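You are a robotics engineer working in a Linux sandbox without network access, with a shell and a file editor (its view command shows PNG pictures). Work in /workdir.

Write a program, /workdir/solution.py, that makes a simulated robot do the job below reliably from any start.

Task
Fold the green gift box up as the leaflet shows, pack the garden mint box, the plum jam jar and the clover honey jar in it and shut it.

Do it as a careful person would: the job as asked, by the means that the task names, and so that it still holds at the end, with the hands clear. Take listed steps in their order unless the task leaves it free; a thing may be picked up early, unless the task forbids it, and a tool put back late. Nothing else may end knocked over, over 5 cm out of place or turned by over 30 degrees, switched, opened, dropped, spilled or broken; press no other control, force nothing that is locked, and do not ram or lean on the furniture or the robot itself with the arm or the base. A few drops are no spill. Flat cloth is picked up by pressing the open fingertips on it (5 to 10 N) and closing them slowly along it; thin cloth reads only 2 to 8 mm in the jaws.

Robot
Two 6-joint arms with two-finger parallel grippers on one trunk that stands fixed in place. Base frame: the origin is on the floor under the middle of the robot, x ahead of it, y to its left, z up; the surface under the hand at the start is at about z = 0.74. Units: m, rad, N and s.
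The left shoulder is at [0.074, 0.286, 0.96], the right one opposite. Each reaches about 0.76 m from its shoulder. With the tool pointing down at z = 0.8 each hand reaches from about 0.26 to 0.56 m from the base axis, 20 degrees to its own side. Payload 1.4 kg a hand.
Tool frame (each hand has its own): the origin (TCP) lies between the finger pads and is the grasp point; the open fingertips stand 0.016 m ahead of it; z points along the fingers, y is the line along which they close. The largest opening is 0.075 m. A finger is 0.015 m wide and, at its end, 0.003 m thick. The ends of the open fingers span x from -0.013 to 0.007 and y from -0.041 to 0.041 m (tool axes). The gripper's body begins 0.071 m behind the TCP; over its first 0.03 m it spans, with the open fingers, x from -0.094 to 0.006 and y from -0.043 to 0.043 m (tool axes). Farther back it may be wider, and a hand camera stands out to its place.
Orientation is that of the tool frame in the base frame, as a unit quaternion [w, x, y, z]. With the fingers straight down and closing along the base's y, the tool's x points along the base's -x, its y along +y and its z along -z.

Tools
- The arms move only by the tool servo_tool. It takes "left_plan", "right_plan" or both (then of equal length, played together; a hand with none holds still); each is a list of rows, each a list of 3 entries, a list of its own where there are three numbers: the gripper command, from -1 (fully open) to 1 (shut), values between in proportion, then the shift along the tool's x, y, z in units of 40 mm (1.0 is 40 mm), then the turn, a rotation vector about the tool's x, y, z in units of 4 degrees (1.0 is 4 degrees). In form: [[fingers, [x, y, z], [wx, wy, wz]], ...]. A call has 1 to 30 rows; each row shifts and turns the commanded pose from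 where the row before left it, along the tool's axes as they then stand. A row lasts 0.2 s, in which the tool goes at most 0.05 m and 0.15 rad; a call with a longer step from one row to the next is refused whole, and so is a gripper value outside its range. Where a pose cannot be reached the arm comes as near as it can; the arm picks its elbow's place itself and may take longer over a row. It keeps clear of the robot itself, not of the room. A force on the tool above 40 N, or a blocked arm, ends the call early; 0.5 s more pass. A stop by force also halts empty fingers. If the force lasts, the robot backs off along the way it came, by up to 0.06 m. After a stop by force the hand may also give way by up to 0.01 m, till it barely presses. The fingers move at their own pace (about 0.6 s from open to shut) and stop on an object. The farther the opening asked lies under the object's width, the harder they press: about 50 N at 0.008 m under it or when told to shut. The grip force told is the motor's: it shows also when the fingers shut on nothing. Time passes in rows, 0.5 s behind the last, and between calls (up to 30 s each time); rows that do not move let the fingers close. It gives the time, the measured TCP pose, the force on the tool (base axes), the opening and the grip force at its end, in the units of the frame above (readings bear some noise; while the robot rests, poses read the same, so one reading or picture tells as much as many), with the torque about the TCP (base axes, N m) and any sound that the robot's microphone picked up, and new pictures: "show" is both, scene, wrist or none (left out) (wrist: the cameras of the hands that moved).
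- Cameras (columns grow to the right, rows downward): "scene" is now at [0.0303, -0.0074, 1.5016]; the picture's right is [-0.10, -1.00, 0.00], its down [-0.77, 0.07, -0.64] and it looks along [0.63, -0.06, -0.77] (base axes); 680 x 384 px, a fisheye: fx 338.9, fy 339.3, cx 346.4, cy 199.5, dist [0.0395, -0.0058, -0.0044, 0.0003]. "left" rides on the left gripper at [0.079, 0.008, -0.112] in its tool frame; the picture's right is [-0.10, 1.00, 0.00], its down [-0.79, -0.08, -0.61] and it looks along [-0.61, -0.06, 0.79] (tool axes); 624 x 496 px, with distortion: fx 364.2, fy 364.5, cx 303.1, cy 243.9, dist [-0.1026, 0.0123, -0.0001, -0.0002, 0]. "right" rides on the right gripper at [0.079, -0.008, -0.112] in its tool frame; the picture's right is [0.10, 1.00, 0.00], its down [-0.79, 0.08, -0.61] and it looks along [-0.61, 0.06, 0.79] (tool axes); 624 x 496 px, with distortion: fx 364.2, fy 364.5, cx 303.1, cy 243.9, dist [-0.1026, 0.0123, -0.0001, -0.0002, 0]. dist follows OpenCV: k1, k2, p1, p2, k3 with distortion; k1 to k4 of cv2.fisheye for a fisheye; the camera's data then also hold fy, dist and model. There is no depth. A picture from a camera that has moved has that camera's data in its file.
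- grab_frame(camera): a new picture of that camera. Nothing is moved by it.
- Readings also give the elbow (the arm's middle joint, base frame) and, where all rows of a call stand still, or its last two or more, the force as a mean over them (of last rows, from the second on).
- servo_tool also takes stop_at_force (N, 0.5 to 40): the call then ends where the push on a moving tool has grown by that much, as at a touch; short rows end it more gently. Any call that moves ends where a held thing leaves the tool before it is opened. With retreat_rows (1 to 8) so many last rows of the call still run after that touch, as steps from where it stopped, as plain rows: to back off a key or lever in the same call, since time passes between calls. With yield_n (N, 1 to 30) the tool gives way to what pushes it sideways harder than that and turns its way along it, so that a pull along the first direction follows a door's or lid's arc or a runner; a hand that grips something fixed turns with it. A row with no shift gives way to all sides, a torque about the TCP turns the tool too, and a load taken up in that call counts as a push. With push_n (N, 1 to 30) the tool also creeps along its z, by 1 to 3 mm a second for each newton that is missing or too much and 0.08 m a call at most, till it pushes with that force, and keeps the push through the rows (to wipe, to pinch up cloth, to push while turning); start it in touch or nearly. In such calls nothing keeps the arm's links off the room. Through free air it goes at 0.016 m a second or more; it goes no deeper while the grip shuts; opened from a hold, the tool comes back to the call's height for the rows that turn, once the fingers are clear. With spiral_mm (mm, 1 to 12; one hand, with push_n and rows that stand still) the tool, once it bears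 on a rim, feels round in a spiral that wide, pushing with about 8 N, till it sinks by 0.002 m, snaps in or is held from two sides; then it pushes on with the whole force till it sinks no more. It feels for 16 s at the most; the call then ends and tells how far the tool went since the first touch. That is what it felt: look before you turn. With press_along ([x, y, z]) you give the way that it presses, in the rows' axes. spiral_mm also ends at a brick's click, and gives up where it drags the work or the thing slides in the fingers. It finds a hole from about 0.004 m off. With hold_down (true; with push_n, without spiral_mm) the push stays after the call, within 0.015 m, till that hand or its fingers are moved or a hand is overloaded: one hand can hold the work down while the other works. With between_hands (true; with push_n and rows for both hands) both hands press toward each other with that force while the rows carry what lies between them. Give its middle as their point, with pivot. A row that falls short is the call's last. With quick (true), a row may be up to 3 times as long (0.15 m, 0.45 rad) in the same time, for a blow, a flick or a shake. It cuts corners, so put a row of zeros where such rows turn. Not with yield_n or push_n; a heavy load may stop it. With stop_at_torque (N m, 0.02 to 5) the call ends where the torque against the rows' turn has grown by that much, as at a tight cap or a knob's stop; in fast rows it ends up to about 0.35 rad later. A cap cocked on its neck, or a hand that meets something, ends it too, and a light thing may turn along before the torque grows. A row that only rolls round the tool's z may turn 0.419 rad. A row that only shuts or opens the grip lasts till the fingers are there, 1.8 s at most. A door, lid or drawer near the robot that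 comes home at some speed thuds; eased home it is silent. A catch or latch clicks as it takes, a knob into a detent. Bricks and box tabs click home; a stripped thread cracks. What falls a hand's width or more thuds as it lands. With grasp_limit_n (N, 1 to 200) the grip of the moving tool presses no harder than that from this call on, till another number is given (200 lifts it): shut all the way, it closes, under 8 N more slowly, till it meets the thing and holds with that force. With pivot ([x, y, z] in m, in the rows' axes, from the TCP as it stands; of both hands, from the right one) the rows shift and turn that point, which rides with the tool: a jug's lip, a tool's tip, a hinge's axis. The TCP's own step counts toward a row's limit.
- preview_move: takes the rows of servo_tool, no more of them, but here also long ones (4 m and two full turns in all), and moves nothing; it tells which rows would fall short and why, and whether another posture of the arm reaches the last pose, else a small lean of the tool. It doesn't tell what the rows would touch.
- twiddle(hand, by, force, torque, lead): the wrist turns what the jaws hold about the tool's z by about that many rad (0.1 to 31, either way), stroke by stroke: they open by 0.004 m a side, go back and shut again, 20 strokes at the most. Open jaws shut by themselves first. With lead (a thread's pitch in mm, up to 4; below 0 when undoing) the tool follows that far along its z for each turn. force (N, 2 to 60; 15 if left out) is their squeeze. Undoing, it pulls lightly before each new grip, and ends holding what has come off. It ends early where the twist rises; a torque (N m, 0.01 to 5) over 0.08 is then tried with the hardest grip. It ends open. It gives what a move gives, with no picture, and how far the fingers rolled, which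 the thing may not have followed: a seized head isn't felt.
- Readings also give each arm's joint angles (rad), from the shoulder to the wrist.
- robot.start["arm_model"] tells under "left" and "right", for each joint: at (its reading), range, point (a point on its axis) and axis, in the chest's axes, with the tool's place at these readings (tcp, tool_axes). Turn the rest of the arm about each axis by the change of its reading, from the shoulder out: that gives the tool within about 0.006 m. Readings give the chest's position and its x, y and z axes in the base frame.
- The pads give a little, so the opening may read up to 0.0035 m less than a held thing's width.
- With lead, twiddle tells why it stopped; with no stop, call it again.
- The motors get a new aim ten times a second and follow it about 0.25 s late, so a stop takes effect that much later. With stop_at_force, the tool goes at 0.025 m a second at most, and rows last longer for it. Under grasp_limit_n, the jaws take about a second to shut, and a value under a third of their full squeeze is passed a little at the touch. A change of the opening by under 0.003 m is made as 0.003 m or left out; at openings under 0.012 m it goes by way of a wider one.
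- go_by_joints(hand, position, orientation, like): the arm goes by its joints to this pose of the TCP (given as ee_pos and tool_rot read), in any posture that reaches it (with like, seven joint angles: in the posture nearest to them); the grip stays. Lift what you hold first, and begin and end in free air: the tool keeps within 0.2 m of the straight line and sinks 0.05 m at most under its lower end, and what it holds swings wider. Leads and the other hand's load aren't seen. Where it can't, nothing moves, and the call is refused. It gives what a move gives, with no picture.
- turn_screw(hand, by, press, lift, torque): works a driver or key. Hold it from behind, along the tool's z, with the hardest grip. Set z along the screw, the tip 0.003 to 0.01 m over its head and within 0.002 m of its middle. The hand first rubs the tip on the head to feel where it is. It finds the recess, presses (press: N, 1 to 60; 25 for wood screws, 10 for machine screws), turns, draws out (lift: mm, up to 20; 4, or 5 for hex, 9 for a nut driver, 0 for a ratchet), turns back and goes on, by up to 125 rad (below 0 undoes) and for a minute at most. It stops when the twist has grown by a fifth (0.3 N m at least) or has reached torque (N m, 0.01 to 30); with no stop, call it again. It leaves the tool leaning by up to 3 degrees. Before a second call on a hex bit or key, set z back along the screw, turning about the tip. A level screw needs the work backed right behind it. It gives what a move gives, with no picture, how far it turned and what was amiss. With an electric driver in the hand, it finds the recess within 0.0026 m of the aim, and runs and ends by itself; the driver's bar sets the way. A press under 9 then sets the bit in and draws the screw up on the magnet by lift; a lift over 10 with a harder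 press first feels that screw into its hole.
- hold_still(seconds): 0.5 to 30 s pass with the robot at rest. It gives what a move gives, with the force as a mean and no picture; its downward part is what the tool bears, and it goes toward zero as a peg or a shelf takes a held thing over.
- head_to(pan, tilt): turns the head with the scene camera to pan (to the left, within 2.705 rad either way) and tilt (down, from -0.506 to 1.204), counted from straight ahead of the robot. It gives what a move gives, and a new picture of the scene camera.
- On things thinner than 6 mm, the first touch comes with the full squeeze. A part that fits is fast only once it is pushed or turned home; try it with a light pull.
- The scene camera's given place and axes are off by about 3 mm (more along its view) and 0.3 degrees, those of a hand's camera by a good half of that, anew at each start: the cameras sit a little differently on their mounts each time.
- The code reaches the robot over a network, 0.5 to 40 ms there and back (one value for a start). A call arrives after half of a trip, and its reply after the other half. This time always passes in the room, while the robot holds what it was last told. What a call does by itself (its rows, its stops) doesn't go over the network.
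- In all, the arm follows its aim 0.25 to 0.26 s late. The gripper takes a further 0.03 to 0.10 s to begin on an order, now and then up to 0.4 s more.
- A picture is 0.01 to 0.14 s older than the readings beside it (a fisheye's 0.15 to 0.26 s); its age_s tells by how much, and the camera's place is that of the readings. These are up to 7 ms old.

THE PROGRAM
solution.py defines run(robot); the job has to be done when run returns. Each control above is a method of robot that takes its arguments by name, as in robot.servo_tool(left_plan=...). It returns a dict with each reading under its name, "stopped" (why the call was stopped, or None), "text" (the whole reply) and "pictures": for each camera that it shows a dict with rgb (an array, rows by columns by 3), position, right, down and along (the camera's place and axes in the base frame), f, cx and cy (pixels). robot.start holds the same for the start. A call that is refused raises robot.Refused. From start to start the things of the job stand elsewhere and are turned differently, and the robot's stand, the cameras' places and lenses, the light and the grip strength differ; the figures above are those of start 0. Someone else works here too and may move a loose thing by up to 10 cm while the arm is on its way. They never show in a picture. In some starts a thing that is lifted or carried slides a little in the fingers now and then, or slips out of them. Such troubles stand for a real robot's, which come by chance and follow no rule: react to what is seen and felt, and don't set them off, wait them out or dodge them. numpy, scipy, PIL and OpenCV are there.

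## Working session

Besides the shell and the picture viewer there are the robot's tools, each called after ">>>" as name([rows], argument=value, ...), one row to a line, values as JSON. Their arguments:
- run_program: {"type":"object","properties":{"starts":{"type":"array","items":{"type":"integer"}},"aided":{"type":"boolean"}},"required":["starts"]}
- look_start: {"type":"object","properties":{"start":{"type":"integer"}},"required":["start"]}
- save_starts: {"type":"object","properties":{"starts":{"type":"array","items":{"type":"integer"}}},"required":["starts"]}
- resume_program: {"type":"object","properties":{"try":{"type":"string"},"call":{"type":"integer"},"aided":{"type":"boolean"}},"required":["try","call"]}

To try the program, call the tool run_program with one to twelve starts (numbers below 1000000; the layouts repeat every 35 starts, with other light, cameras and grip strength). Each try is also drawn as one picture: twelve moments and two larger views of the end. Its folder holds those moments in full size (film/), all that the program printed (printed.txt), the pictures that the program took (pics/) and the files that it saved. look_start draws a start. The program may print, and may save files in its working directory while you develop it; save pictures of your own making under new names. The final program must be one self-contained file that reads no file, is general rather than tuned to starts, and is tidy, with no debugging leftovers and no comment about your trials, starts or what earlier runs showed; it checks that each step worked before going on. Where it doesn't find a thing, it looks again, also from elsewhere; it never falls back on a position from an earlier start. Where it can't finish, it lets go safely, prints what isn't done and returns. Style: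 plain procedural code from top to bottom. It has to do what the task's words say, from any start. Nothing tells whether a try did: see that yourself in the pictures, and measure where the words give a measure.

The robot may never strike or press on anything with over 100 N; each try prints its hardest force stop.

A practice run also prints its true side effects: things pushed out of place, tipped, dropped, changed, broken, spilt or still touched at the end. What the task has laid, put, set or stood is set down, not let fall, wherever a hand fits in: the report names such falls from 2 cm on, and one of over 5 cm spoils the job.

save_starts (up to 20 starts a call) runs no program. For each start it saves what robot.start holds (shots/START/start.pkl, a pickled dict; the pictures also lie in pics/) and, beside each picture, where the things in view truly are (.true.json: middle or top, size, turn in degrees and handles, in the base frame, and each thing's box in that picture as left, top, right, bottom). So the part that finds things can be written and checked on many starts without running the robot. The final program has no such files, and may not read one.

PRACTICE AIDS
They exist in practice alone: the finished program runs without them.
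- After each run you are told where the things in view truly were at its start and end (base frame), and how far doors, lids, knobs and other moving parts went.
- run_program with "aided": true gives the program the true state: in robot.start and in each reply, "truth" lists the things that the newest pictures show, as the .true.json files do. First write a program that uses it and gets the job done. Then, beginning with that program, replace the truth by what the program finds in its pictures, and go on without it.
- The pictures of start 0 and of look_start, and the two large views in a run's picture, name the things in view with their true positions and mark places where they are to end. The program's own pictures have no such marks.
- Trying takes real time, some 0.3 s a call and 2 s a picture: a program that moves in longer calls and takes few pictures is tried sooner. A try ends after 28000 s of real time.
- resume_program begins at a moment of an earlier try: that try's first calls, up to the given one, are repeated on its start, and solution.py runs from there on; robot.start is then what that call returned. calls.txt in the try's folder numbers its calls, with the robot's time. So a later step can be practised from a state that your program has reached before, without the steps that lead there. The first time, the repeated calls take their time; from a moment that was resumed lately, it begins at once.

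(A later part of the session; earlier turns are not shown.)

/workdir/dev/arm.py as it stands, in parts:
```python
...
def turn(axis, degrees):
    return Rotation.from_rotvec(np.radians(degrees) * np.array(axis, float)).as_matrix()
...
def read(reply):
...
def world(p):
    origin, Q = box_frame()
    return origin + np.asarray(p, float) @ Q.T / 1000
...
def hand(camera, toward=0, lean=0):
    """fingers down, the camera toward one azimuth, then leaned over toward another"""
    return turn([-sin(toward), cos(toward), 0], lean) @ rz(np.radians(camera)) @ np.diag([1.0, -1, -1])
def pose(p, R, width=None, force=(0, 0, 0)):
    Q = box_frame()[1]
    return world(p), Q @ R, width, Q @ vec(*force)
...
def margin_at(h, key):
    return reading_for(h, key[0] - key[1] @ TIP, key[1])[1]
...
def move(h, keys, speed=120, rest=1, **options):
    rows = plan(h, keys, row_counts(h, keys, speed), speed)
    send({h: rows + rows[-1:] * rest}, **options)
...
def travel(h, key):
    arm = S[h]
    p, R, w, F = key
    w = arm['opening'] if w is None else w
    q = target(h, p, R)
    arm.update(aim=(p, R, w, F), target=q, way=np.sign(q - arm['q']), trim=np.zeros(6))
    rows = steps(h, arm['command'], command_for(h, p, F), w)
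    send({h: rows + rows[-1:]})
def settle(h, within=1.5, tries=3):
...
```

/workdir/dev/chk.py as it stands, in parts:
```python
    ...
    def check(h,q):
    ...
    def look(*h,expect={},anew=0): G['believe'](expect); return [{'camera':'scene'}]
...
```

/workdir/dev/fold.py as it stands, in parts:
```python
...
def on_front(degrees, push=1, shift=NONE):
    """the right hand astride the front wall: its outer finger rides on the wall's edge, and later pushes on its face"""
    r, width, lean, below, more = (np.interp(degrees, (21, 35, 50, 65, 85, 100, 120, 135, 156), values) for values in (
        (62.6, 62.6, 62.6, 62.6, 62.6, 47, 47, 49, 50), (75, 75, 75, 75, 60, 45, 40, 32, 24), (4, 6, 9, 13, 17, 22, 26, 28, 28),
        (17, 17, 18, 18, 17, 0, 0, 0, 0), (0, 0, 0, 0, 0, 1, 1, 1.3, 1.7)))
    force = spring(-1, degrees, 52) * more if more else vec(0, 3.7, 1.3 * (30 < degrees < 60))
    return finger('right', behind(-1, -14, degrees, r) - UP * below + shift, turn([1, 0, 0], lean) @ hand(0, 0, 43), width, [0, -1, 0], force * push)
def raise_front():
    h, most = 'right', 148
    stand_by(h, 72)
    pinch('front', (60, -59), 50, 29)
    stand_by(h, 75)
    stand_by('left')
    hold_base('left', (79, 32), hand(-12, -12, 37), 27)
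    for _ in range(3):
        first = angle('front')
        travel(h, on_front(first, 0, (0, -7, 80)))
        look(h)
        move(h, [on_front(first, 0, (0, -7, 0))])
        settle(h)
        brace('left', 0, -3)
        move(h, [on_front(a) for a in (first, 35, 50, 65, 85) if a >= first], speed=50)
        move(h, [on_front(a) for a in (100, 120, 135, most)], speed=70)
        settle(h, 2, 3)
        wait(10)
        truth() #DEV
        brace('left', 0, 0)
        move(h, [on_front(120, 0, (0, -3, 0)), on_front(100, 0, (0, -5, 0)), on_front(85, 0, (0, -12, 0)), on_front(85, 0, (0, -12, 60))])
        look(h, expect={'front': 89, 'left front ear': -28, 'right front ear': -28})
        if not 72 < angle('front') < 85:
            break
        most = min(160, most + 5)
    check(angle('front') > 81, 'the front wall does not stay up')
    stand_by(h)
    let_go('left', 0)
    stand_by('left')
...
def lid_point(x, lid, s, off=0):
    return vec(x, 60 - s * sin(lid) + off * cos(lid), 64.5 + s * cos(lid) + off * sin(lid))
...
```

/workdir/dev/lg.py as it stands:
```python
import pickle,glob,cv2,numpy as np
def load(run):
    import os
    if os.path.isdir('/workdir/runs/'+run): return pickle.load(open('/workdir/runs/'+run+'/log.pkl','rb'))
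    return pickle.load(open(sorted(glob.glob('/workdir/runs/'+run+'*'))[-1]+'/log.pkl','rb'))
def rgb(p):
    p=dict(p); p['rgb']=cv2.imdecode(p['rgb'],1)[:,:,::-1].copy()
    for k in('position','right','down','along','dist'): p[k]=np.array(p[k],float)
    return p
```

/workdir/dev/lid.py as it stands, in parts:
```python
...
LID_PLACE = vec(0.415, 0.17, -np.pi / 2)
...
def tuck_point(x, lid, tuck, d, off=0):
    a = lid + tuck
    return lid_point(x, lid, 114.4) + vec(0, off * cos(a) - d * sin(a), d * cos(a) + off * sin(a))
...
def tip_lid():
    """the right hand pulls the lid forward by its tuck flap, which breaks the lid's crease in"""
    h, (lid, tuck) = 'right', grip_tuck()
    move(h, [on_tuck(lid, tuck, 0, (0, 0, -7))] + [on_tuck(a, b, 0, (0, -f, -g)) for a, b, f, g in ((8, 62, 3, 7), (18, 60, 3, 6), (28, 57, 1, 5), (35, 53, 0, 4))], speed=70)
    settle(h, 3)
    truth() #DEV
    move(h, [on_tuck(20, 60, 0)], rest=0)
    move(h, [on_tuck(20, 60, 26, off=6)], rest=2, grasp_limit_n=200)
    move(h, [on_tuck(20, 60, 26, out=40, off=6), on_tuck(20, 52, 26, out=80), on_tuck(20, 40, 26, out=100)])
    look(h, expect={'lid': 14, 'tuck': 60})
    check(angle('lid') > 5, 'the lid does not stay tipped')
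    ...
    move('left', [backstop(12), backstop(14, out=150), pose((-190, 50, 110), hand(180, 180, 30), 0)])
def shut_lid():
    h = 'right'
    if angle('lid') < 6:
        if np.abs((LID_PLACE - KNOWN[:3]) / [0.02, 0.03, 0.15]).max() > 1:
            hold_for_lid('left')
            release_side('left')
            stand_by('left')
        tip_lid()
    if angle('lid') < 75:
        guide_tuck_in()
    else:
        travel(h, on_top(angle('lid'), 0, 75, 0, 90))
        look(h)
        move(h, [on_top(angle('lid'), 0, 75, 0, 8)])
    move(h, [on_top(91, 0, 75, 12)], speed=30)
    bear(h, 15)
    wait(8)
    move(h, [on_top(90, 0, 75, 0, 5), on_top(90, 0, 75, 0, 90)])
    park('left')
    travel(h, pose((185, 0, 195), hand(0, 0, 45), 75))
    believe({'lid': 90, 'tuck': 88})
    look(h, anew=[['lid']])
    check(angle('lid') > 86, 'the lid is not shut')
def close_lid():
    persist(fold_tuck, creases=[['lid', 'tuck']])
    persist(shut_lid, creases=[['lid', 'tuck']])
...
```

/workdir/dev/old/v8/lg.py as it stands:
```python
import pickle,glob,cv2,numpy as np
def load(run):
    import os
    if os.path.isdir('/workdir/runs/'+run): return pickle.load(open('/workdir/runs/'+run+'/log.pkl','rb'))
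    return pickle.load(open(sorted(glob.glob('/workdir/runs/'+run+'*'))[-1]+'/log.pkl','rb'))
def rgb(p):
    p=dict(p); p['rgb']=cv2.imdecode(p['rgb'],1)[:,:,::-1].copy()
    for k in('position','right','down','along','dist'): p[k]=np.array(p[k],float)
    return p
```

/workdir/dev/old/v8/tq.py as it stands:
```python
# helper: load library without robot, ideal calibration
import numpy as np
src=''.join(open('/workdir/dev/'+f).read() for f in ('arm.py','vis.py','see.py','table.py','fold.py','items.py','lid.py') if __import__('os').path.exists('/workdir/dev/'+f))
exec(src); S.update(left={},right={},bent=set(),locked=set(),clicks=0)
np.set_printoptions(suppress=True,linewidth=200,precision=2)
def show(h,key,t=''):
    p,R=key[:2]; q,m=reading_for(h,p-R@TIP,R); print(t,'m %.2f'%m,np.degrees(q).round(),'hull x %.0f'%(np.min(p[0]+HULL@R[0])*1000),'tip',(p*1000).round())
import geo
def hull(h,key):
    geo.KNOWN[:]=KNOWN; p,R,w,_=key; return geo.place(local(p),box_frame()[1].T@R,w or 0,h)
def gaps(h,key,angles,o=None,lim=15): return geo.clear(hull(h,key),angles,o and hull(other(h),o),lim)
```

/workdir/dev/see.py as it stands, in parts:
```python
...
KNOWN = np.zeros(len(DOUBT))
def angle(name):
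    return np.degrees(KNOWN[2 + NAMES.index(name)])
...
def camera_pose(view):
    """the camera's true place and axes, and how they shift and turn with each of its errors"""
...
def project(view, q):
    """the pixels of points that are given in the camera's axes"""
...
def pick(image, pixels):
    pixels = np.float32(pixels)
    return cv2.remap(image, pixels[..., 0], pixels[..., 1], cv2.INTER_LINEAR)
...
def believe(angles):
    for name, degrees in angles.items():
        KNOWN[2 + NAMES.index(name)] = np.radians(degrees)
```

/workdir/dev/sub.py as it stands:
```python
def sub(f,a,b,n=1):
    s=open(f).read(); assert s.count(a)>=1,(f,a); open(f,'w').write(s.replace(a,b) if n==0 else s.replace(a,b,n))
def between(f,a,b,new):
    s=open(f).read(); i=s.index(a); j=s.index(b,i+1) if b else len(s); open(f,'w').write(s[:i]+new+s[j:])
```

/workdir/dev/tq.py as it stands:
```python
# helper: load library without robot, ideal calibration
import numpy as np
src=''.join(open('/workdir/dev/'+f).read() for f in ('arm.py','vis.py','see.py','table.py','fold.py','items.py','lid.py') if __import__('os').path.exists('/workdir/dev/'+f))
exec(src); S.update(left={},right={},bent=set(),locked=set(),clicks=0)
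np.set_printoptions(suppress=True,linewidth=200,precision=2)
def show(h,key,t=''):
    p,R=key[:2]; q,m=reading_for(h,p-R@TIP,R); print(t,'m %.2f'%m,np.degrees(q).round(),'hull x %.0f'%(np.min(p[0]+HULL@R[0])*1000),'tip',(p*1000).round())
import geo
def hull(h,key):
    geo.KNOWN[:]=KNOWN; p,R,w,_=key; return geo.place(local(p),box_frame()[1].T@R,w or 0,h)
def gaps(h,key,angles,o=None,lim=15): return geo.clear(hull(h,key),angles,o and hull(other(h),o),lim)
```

```bash
cd /workdir/dev && cat t22.py; echo ------; cat t23.py; echo -----; cat lk
```

```text
import sys
from dr import *
exec(open('fold.py').read())
for a in sys.argv[1:]:
    if '_' in a: log=start(a); continue
    n=int(a); KNOWN[:]=next((e for e in log[n:] if e[1]!='grab_frame'),log[-1])[3]['known'] if n<len(log)-1 else log[n][3]['known']
    believe({'lid':90,'tuck':88}); views=[as_view(c,rgb(log[k][3]['pictures'][c])) for k,c in((n-1,'scene'),(n,'right'))]; S['bent']={'back','lid','tuck'}
    fit(views,(8,5,3,2),loosen({}),BOX); view=views[1]; C,A,_=camera_pose(view)
    pts=world([[lid_point(-80,d,s) for s in range(85,111,5)] for d in range(90,0,-3)])
    print(a,local(C).round(),np.median(pick(view['green'],project(view,(pts-C)@A)),1).round(1))
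------
exec(open('/workdir/dev/tq.py').read())
from lg import load
log=load('086_start28')
for n in (997,):
    KNOWN[:]=log[n][3]['known']; print(KNOWN[:3],angle('lid'),angle('tuck'))
    for a,b in ((-4,61),(8,62),(18,60),(28,57),(35,53),(20,60)): show('right',on_tuck(a,b,0),'%d %d'%(a,b))
    for a in (65,92): show('right',on_tuck(-2,a,0),'fold %d'%a)
    show('right',on_tuck(20,60,26,out=40,off=6)); show('right',on_tuck(20,52,26,out=80)); show('right',on_tuck(20,40,26,out=100))
print(np.degrees(Q_LOW),np.degrees(Q_HIGH))
-----
#!/bin/sh
# lk RUN n0 n1 [regex]: log lines between two calls
awk -v a=$2 -v b=$3 'match($0,/#[0-9]+/){n=substr($0,RSTART+1,RLENGTH-1)+0} n>=a&&n<=b' /workdir/runs/$1/out.txt | grep -E "${4:-^L|^!|^Try|^  T|^item}" | sed -E 's/  */ /g; s/\[ /[/g; s/ \]/]/g; s/\. / /g; s/\.\]/]/g; s/array//g' | cut -c1-${W:-170}
```

```bash
cd /workdir/dev && for r in 086_start28 086_start22 086_start1 082_start28 082_start24 082_start22; do echo == $r; W=150 ./lk $r 0 2000 'raise_front:(1[0-9]|2[0-9])' | grep -v ' l \[' | sed 's/raise_front/rf/' | head -24; done
```

```text
== 086_start28
L #362 rf:10 400 151 -86 err -4 3 -0 120/0,43/1 | ri=26 F=32 rbe=87 li=26 lbe=87 lw=19
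 m #363 rf:11 r [-18.4 -88.5 17.2] err [1 -5 -7] F [0 0 2] w 74.5 0.0
 m #366 rf:12 settled r [-20 -83.8 23.5] err [-1 -1 -1] F [2 -3 0] w 74.5 0.1
 m #368 rf:14 r [-16.2 -43.2 50.6] err [3 -5 -9] F [-2 -3 -1] w 60.5 1.5
 m #369 rf:15 r [-8.8 -25.8 29] err [10 -18 -11] F [11 -14 19] w 29.6 16.2
 m #369 rf:16 settled r [-8.8 -25.8 29] err [10 -18 -11] F [11 -14 19] w 29.6 16.2
 T #371 rf:18 ([0.411, 0.147, 0.741], -83.0, 0) ri=26 F=122 rbe=87 li=26 lbe=87 lw=19
 m #373 rf:20 r [-18.8 -47.6 119.9] err [0 3 -0] F [1 0 -2] w 59.8 0.0
L #375 rf:21 407 149 -83 err -4 2 -0 115/6,71/0 F 74(73) lfe -1(0) rfe 2(0) | ri=26 F=73 rbe=87 li=26 lbe=87 lw=19
L #378 rf:10 407 149 -83 err -4 2 -0 100/12,73/0 | ri=26 F=73 rbe=87 li=26 lbe=87 lw=19
 m #379 rf:11 r [-17.2 -56.5 51.3] err [2 -3 -6] F [-0 0 1] w 69.0 0.1
 m #382 rf:12 settled r [-18 -51.2 56.6] err [1 2 -0] F [0 -1 -3] w 69.0 0.1
 m #384 rf:14 r [-15.8 -29.5 65.9] err [3 9 6] F [-0 -2 -1] w 60.2 0.5
 m #385 rf:15 r [11.5 0.7 8.3] err [31 7 -27] F [2 -4 7] w 24.8 0.1
 m #388 rf:16 settled r [-13.2 -3.7 30.6] err [6 3 -5] F [0 -1 -2] w 25.2 0.1
 T #390 rf:18 ([0.411, 0.147, 0.741], -83.0, 0) ri=26 F=73 rbe=87 li=26 lbe=87 lw=19
 m #392 rf:20 r [-18.9 -48.1 118.8] err [0 3 -1] F [-0 0 -2] w 59.5 0.0
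L #394 rf:21 409 150 -83 err -2 4 0 155/0,74/0 F 67(66) lfe 0(0) rfe 4(0) | ri=26 F=66 rbe=87 li=26 lbe=87 lw=19
L #427 rf:10 409 150 -83 err -2 4 0 143/5,71/0 | ri=26 F=66 rbe=87 li=26 lbe=87 lw=19
 m #428 rf:11 r [-17.4 -60.5 46] err [2 -3 -8] F [0 1 2] w 74.5 0.1
 m #430 rf:12 settled r [-19.7 -56.9 53.1] err [-1 1 -0] F [-2 2 -1] w 74.5 0.1
 m #432 rf:14 r [-10.6 -31.7 58.5] err [9 7 -2] F [-1 -3 -2] w 60.5 1.1
 m #433 rf:15 r [-3.3 1.5 37.1] err [16 10 -3] F [6 -9 13] w 27.2 0.1
 m #436 rf:16 settled r [-8.3 0.5 37.7] err [11 8 -2] F [8 -4 6] w 27.2 0.1
== 086_start22
L #398 rf:10 368 149 -93 err 2 5 0 136/0,69/0 | F=39 ri=24 rbe=87 li=21 lbe=87 lw=20
 m #400 rf:11 r [-20.2 -81.3 29] err [-1 -2 -2] F [-0 1 2] w 74.2 0.1
 m #406 rf:12 settled r [-19.2 -77.9 33] err [-0 2 2] F [-1 -0 -2] w 74.2 0.1
 m #408 rf:14 r [-17.6 -39 54.6] err [2 -0 -5] F [-2 -3 -2] w 60.2 1.9
 m #410 rf:15 r [-13.5 -10.2 35.6] err [6 -2 -4] F [6 -9 13] w 27.5 0.9
 m #416 rf:16 settled r [-15.2 -7.9 36.2] err [4 0 -3] F [6 -6 7] w 27.5 0.5
 T #418 rf:18 ([0.371, 0.142, 0.741], -90.0, 0) F=145 rfe=-26 ri=24 rbe=87 lfe=-26 li=21 lbe=87 lw=20
 m #421 rf:20 r [-18.5 -47.1 121] err [1 4 1] F [0 -0 -1] w 59.9 0.0
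L #423 rf:21 374 147 -90 err 3 5 0 160/0,73/7 F 86(86) lfe -10(-12) rfe -8(-12) | F=86 rfe=-12 ri=24 rbe=87 lfe=-12 li=21 lbe=87 lw=20
== 086_start1
L #432 rf:10 351 156 -87 err -0 0 0 131/0,26/4 | F=36 ri=24 rbe=87 lw=19 lbe=87 li=26
 m #434 rf:11 r [-18.8 -84.1 28.4] err [0 -3 0] F [0 1 1] w 74.6 0.0
 m #440 rf:12 settled r [-18.4 -81.1 27.6] err [1 -0 -1] F [3 -1 1] w 74.6 0.1
 m #442 rf:14 r [-20.4 -41.5 59.1] err [-1 -3 -1] F [-3 -3 -1] w 60.4 1.9
 m #444 rf:15 r [-14.8 -9.5 37.7] err [4 -1 -2] F [7 -9 12] w 26.7 0.6
 m #447 rf:16 settled r [-16.3 -9 35.9] err [3 -1 -4] F [7 -8 12] w 26.7 0.2
 T #449 rf:18 ([0.355, 0.155, 0.741], -85.0, 0) F=147 rfe=-28 lfe=-28 ri=24 rbe=87 lw=19 lbe=87 li=26
 m #452 rf:20 r [-19.2 -50 120.2] err [-0 1 0] F [-0 -0 -3] w 60.1 0.1
L #454 rf:21 355 155 -85 err 0 -0 0 127/0,26/5 F 88(88) lfe -12(-13) rfe -9(-13) | F=88 rfe=-13 lfe=-13 ri=24 rbe=87 lw=19 lbe=87 li=26
== 082_start28
L #349 rf:10 407 162 -87 err -1 3 -0 157/4,68/0 | ri=27 F=67 rbe=87 li=26 lbe=86 lw=20
 m #350 rf:11 r [-21.4 -61 56.4] err [-2 -4 -2] F [-0 -0 1] w 74.8 0.1
 m #353 rf:12 settled r [-19.6 -56.9 59] err [-0 -0 0] F [-1 -0 -2] w 74.8 0.0
 m #355 rf:14 r [-14.2 -26.8 70.7] err [5 12 4] F [-0 -2 -2] w 59.8 1.2
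 m #356 rf:15 r [14.4 4.2 11.1] err [34 8 -31] F [1 -2 3] w 26.9 0.2
 m #359 rf:16 settled r [-16.4 -7.6 41.6] err [3 -3 -0] F [0 -1 -1] w 26.9 0.0
 T #361 rf:18 ([0.408, 0.159, 0.741], -87.0, 0) ri=27 F=68 rbe=87 li=26 lbe=86 lw=20
 m #363 rf:20 r [-19.1 -47.7 128.3] err [0 3 1] F [1 0 -2] w 59.8 0.1
L #365 rf:21 406 162 -87 err -2 3 -0 141/0,67/2 F 68(68) lfe -0(0) rfe 3(-1) | ri=27 F=68 rbe=87 li=26 lbe=86 lw=20
L #397 rf:10 407 163 -87 err -1 4 -0 139/1,70/0 | ri=27 F=68 rbe=87 li=26 lbe=86 lw=20
 m #398 rf:11 r [-19.3 -59.1 58.8] err [-0 -3 -0] F [-0 1 1] w 72.1 0.1
 m #399 rf:12 settled r [-18 -55.3 59.4] err [1 1 0] F [3 -2 1] w 72.1 0.1
 m #401 rf:14 r [-15 -27.7 71.6] err [4 11 4] F [-1 -1 -3] w 59.8 1.5
 m #402 rf:15 r [12.5 4.3 11.4] err [32 9 -31] F [2 -3 5] w 26.9 0.0
 m #405 rf:16 settled r [-18.5 -0.9 44.7] err [1 3 3] F [-0 0 -0] w 26.9 0.1
 T #407 rf:18 ([0.408, 0.159, 0.741], -87.0, 0) ri=27 F=68 rbe=87 li=26 lbe=86 lw=20
 m #409 rf:20 r [-18.4 -48.3 130.5] err [1 2 3] F [-0 -1 -1] w 60.2 0.0
L #411 rf:21 407 161 -87 err -1 2 -0 123/0,68/4 F 68(68) lfe -0(0) rfe 3(-1) | ri=27 F=68 rbe=87 li=26 lbe=86 lw=20
L #443 rf:10 407 162 -87 err -1 3 -0 118/0,67/0 | ri=27 F=68 rbe=87 li=26 lbe=86 lw=20
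 m #444 rf:11 r [-18.1 -59.2 58.2] err [1 -3 -1] F [-0 -0 1] w 72.1 0.0
 m #446 rf:12 settled r [-17.9 -56.4 58.7] err [1 -0 -1] F [2 -2 0] w 72.1 0.1
 m #448 rf:14 r [-14.4 -25.5 72.4] err [5 13 5] F [-1 -1 -2] w 60.2 0.7
 m #449 rf:15 r [15.3 4.2 10.4] err [34 9 -32] F [1 -3 2] w 26.9 0.0
 m #452 rf:16 settled r [-3.7 -12.4 31.7] err [15 -8 -10] F [-2 2 -1] w 26.9 0.0
== 082_start24
L #402 rf:10 357 149 -91 err 6 5 0 145/1,66/0 | F=38 rbe=88 ri=22 li=25 lbe=87 lw=19
 m #404 rf:11 r [-18.8 -84 30] err [0 -4 0] F [0 1 2] w 74.6 0.0
 m #410 rf:12 settled r [-15.9 -81.6 25.5] err [3 -1 -4] F [-1 0 1] w 74.6 0.1
 m #413 rf:14 r [-15.4 -38 60.9] err [4 1 -6] F [-1 -4 -4] w 60.5 2.1
 m #415 rf:15 r [-10.7 -4.1 38.4] err [8 0 -4] F [3 -8 11] w 26.9 0.3
 m #418 rf:16 settled r [-13.4 -2.8 38.2] err [6 2 -4] F [7 -7 9] w 26.9 0.2
 T #420 rf:18 ([0.358, 0.142, 0.741], -87.0, 0) F=146 rfe=-28 rbe=88 ri=22 lfe=-28 li=25 lbe=87 lw=19
 m #423 rf:20 r [-18.9 -49.3 130.1] err [0 1 3] F [2 -0 -2] w 59.8 0.1
L #425 rf:21 365 146 -87 err 7 4 -0 160/1,72/11 F 86(87) lfe -12(-13) rfe -11(-13) | F=87 rfe=-13 rbe=88 ri=22 lfe=-13 li=25 lbe=87 lw=19
== 082_start22
L #379 rf:10 382 176 -93 err 1 6 -0 121/0,70/0 | F=36 ri=21 rbe=87 li=26 lbe=87 lw=19
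 m #381 rf:11 r [-19.4 -81.5 27.3] err [-0 0 -0] F [-1 1 1] w 74.8 0.0
 m #381 rf:12 settled r [-19.4 -81.5 27.3] err [-0 0 -0] F [-1 1 1] w 74.8 0.0
 m #383 rf:14 r [-15.9 -37.8 61] err [3 1 -6] F [-2 -3 -4] w 60.2 1.8
 m #384 rf:15 r [-11.6 -5.9 37.2] err [8 -2 -5] F [8 -9 12] w 27.5 0.1
 m #385 rf:16 settled r [-12.3 -4.4 35.2] err [7 -0 -7] F [10 -10 15] w 27.5 1.3
 T #387 rf:18 ([0.385, 0.168, 0.741], -90.0, 0) F=157 rfe=-64 ri=21 rbe=87 lfe=-64 li=26 lbe=87 lw=19
 m #390 rf:20 r [-21.9 -49.5 129.7] err [-3 1 3] F [0 -0 -1] w 59.7 0.1
L #392 rf:21 388 174 -90 err 3 6 -0 164/1,84/0 F 93(93) lfe -34(-34) rfe -32(-34) | F=93 rfe=-34 ri=21 rbe=87 lfe=-34 li=26 lbe=87 lw=19
```

```bash
cd /workdir/dev && cat tq.py | head -30; cat > t24.py <<'E'
exec(open('/workdir/dev/tq.py').read())
from lg import load
for run,n in (('086_start28',997),('087_start1',-1),('082_start24',-1)):
    log=load(run); KNOWN[:]=log[n][3]['known']; 
    for dx in (-0.007,0.007):
      KNOWN[:3]=LID_PLACE+[dx,0,0]
      for lean in (65,55,75):
        def ot(lid,tuck): return pose(tuck_point(45, lid, tuck, 24), turn([1, 0, 0], lid + tuck) @ hand(0, 0, lean), 0)
        print(run,dx,lean,[round(margin_at('right',ot(a,b)),2) for a,b in ((0,0),(-2,65),(-2,92),(18,60),(28,57),(35,53),(28,52),(35,46))])
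E
python3 t24.py; W=150 ./lk 086_start28 960 1100 'tip_lid|grip_tuck|fold_tuck:(1[0-9]|2[0-9])' | grep -v ' l \[' | head -40
```

```text
# helper: load library without robot, ideal calibration
import numpy as np
src=''.join(open('/workdir/dev/'+f).read() for f in ('arm.py','vis.py','see.py','table.py','fold.py','items.py','lid.py') if __import__('os').path.exists('/workdir/dev/'+f))
exec(src); S.update(left={},right={},bent=set(),locked=set(),clicks=0)
np.set_printoptions(suppress=True,linewidth=200,precision=2)
def show(h,key,t=''):
    p,R=key[:2]; q,m=reading_for(h,p-R@TIP,R); print(t,'m %.2f'%m,np.degrees(q).round(),'hull x %.0f'%(np.min(p[0]+HULL@R[0])*1000),'tip',(p*1000).round())
import geo
def hull(h,key):
    geo.KNOWN[:]=KNOWN; p,R,w,_=key; return geo.place(local(p),box_frame()[1].T@R,w or 0,h)
def gaps(h,key,angles,o=None,lim=15): return geo.clear(hull(h,key),angles,o and hull(other(h),o),lim)
086_start28 -0.007 65 [np.float64(0.64), np.float64(0.58), np.float64(0.08), np.float64(0.2), np.float64(0.01), np.float64(-0.09), np.float64(0.1), np.float64(0.04)]
086_start28 -0.007 55 [np.float64(0.76), np.float64(0.7), np.float64(0.08), np.float64(0.27), np.float64(0.05), np.float64(-0.06), np.float64(0.17), np.float64(0.1)]
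086_start28 -0.007 75 [np.float64(0.53), np.float64(0.46), np.float64(0.09), np.float64(0.15), np.float64(-0.01), np.float64(-0.1), np.float64(0.06), np.float64(-0.0)]
086_start28 0.007 65 [np.float64(0.63), np.float64(0.6), np.float64(0.1), np.float64(0.23), np.float64(0.04), np.float64(-0.06), np.float64(0.13), np.float64(0.06)]
086_start28 0.007 55 [np.float64(0.75), np.float64(0.72), np.float64(0.11), np.float64(0.29), np.float64(0.08), np.float64(-0.03), np.float64(0.19), np.float64(0.12)]
086_start28 0.007 75 [np.float64(0.52), np.float64(0.49), np.float64(0.12), np.float64(0.18), np.float64(0.02), np.float64(-0.07), np.float64(0.09), np.float64(0.02)]
087_start1 -0.007 65 [np.float64(0.66), np.float64(0.67), np.float64(0.16), np.float64(0.29), np.float64(0.1), np.float64(-0.0), np.float64(0.19), np.float64(0.13)]
087_start1 -0.007 55 [np.float64(0.79), np.float64(0.79), np.float64(0.17), np.float64(0.36), np.float64(0.14), np.float64(0.03), np.float64(0.26), np.float64(0.19)]
087_start1 -0.007 75 [np.float64(0.56), np.float64(0.56), np.float64(0.18), np.float64(0.24), np.float64(0.08), np.float64(-0.01), np.float64(0.15), np.float64(0.09)]
087_start1 0.007 65 [np.float64(0.65), np.float64(0.69), np.float64(0.19), np.float64(0.32), np.float64(0.12), np.float64(0.02), np.float64(0.22), np.float64(0.15)]
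087_start1 0.007 55 [np.float64(0.76), np.float64(0.81), np.float64(0.2), np.float64(0.38), np.float64(0.16), np.float64(0.05), np.float64(0.28), np.float64(0.21)]
087_start1 0.007 75 [np.float64(0.55), np.float64(0.58), np.float64(0.22), np.float64(0.27), np.float64(0.11), np.float64(0.02), np.float64(0.18), np.float64(0.12)]
082_start24 -0.007 65 [np.float64(0.61), np.float64(0.64), np.float64(0.12), np.float64(0.26), np.float64(0.06), np.float64(-0.05), np.float64(0.15), np.float64(0.09)]
082_start24 -0.007 55 [np.float64(0.74), np.float64(0.76), np.float64(0.13), np.float64(0.32), np.float64(0.1), np.float64(-0.01), np.float64(0.22), np.float64(0.15)]
082_start24 -0.007 75 [np.float64(0.51), np.float64(0.52), np.float64(0.14), np.float64(0.21), np.float64(0.04), np.float64(-0.05), np.float64(0.11), np.float64(0.05)]
082_start24 0.007 65 [np.float64(0.6), np.float64(0.66), np.float64(0.15), np.float64(0.28), np.float64(0.08), np.float64(-0.02), np.float64(0.18), np.float64(0.11)]
082_start24 0.007 55 [np.float64(0.73), np.float64(0.78), np.float64(0.16), np.float64(0.34), np.float64(0.12), np.float64(0.01), np.float64(0.24), np.float64(0.17)]
082_start24 0.007 75 [np.float64(0.5), np.float64(0.55), np.float64(0.17), np.float64(0.23), np.float64(0.07), np.float64(-0.02), np.float64(0.14), np.float64(0.08)]
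 m #962 grip_tuck:7 settled r [96.1 69.9 227.3] err [1 -1 2] F [1 -4 -1] w 50.3 0.0
 m #963 grip_tuck:8 r [46.7 65.1 193.9] err [2 -2 -9] F [2 -3 -1] w 50.3 0.0
 m #966 grip_tuck:9 settled r [46.5 67.4 202.2] err [1 0 -0] F [1 -1 -1] w 50.3 0.0
 m #967 grip_tuck:10 r [45.9 69.8 204.5] err [1 3 2] F [-1 1 -1] w 2.4 33.7
 m #974 fold_tuck:10 r [44.1 36.4 181.4] err [-1 -4 -3] F [-2 1 -3] w 16.3 0.4
 m #975 fold_tuck:11 r [191.7 28.5 206.3] err [2 -2 -4] F [0 -3 -1] w 40.1 0.1
 T #976 fold_tuck:12 ([0.411, 0.167, 0.742], -88.0, 1) rfe=90 ri=94 rt=85 ro=90 F=90 rbe=90 B=89 lfe=90 rw=93 lo=90 lt=88 li=92 lbe=90 lw=88 tuck=95
 T #981 fold_tuck:16 ([0.411, 0.167, 0.742], -88.0, 1) rfe=90 ri=94 rt=85 ro=90 F=90 rbe=90 B=89 lfe=90 rw=93 lo=90 lt=88 li=92 lbe=90 lw=88 tuck=110
L #986 fold_tuck:19 411 169 -88 err -0 2 1 311/4,58/18,82/39 lid -4(-1) tuck 62(64) | rfe=90 ri=94 rt=85 ro=90 F=90 rbe=90 B=89 lfe=90 rw=93 lo=90 lt=
L #990 grip_tuck:4 412 169 -89 err 1 2 0 316/5,74/44 lid -4(-1) tuck 61(64) | rfe=90 ri=94 rt=85 ro=90 F=90 rbe=90 B=89 lfe=90 rw=93 lo=90 lt=88 li=92
 m #991 grip_tuck:6 r [95.8 25.7 204.8] err [1 -2 1] F [1 -3 0] w 32.3 0.1
 m #993 grip_tuck:7 settled r [92.8 28.7 203.9] err [-2 1 -0] F [-0 0 -2] w 32.3 0.0
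 m #994 grip_tuck:8 r [46 46.7 187.8] err [1 -1 -4] F [2 -2 0] w 32.3 0.0
 m #996 grip_tuck:9 settled r [44.9 47.4 191.5] err [-0 -0 -0] F [0 -1 -2] w 32.3 0.1
 m #997 grip_tuck:10 r [44.5 47.7 192.2] err [-0 0 1] F [1 -1 -1] w 2.4 34.1
L #1016 grip_tuck:4 415 177 -87 err -0 3 0 301/4,54/77 lid 2(-1) tuck 55(60) | rfe=90 ri=94 rt=85 ro=90 F=90 rbe=90 B=89 lfe=90 rw=93 lo=90 lt=88 li=9
 m #1017 grip_tuck:6 r [96.3 12.5 197.9] err [1 -4 -7] F [1 -2 1] w 32.3 0.0
 m #1018 grip_tuck:7 settled r [94.1 18.6 204.9] err [-1 2 0] F [2 -1 1] w 32.3 0.1
 m #1019 grip_tuck:8 r [44.8 35 189.5] err [-0 -1 -2] F [2 -2 1] w 32.3 0.0
 m #1022 grip_tuck:9 settled r [46.3 35.8 191.6] err [1 -1 -0] F [-1 -1 -1] w 32.3 0.0
 m #1023 grip_tuck:10 r [45.1 36.4 194.9] err [0 0 3] F [-0 -0 -1] w 2.4 33.6
 m #1025 tip_lid:3 r [43.7 -35.3 154.8] err [-1 -6 -4] F [0 -0 6] w 2.4 33.6
 m #1027 tip_lid:4 settled r [46.2 -29.7 157.6] err [1 -0 -1] F [1 -2 3] w 2.4 34.1
 T #1028 tip_lid:5 ([0.415, 0.174, 0.741], -86.0, 0) rfe=90 ri=94 rt=85 ro=90 F=90 rbe=90 B=89 lfe=90 rw=93 lo=90 lt=88 li=92 lbe=90 lw=88 lid=29 tuck
 m #1029 tip_lid:6 r [45.9 -5.6 176.2] err [1 -3 0] F [0 -0 -0] w 2.4 34.2
 m #1030 tip_lid:7 r [44.2 -7.6 173.9] err [-1 -6 -8] F [-0 -1 -2] w 26.2 0.1
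 m #1032 tip_lid:8 r [136.7 -39.7 202] err [1 -3 -3] F [-0 -1 -1] w 26.2 0.1
L #1034 tip_lid:9 414 176 -88 err -1 2 -1 279/2,60/32 lid 13(29) tuck 61(64) | rfe=90 ri=94 rt=85 ro=90 F=90 rbe=90 B=89 lfe=90 rw=93 lo=90 lt=88 li=9
```

```bash
cd /workdir/dev && mkdir -p old/v9 && cp *.py old/v9/ && python3 - <<'E'
from sub import *
sub('lid.py',"((8, 62, 3, 7), (18, 60, 3, 6), (28, 57, 1, 5), (35, 53, 0, 4))","((8, 60, 3, 7), (18, 56, 3, 6), (28, 51, 1, 5), (35, 45, 0, 4))")
between('lid.py',"    travel(h, pose((185, 0, 195), hand(0, 0, 45), 75))","def close_lid","""    check(lid_is_down(), 'the lid is not shut')
""")
sub('lid.py',"def shut_lid():",'''def lid_is_down():
    """seen from the side, the lid's edge lies level and no green stands over the box"""
    travel('right', pose((200, 0, 150), hand(0, 0, 35), 75))
    believe({'lid': 66, 'tuck': 88})
    view = look('right', expect={'lid': 90})[1]
    C, A, _ = camera_pose(view)
    if_open = world([[lid_point(-80, degrees, s) for s in range(85, 111, 5)] for degrees in range(0, 67, 3)])
    return angle('lid') > 84 and np.median(pick(view['green'], project(view, (if_open - C) @ A)), 1).max() < 0.3
def shut_lid():''')
sub('fold.py',"""        move(h, [on_front(a) for a in (first, 35, 50, 65, 85) if a >= first], speed=50)
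        move(h, [on_front(a) for a in (100, 120, 135, most)], speed=70)
        settle(h, 2, 3)
""","""        for stretch in ((first, 35, 50, 65, 85), (100,), (120,), (135, most)):
            move(h, [on_front(a, 1 if first < 55 else min(1, (a - first) / 50)) for a in stretch if a >= first], speed=50)
            settle(h, 2.5)
""")
E
grep -n "def raise_front" -A32 fold.py | sed -n 8,26p; ./mk tidy; python3 chk.py 5 30 f 2>&1 | tail -5
```

```text
174-    for _ in range(3):
175-        first = angle('front')
176-        travel(h, on_front(first, 0, (0, -7, 80)))
177-        look(h)
178-        move(h, [on_front(first, 0, (0, -7, 0))])
179-        settle(h)
180-        brace('left', 0, -3)
181-        for stretch in ((first, 35, 50, 65, 85), (100,), (120,), (135, most)):
182-            move(h, [on_front(a, 1 if first < 55 else min(1, (a - first) / 50)) for a in stretch if a >= first], speed=50)
183-            settle(h, 2.5)
184-        wait(10)
185-        truth() #DEV
186-        brace('left', 0, 0)
187-        move(h, [on_front(120, 0, (0, -3, 0)), on_front(100, 0, (0, -5, 0)), on_front(85, 0, (0, -12, 0)), on_front(85, 0, (0, -12, 60))])
188-        look(h, expect={'front': 89, 'left front ear': -28, 'right front ear': -28})
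189-        if not 72 < angle('front') < 85:
190-            break
191-        most = min(160, most + 5)
192-    check(angle('front') > 81, 'the front wall does not stay up')
lid_is_down:2<shut_lid:19 r.f-/tuck 10@5
stand_by:2<fold_front_ear:27 r.far 29@30
stand_by:2<raise_back:22 r.far 29@30
stand_by:2<fold_back_and_right:7 r.far 29@30
guide_tuck_in:11<shut_lid:9 l.q4 3@30
```

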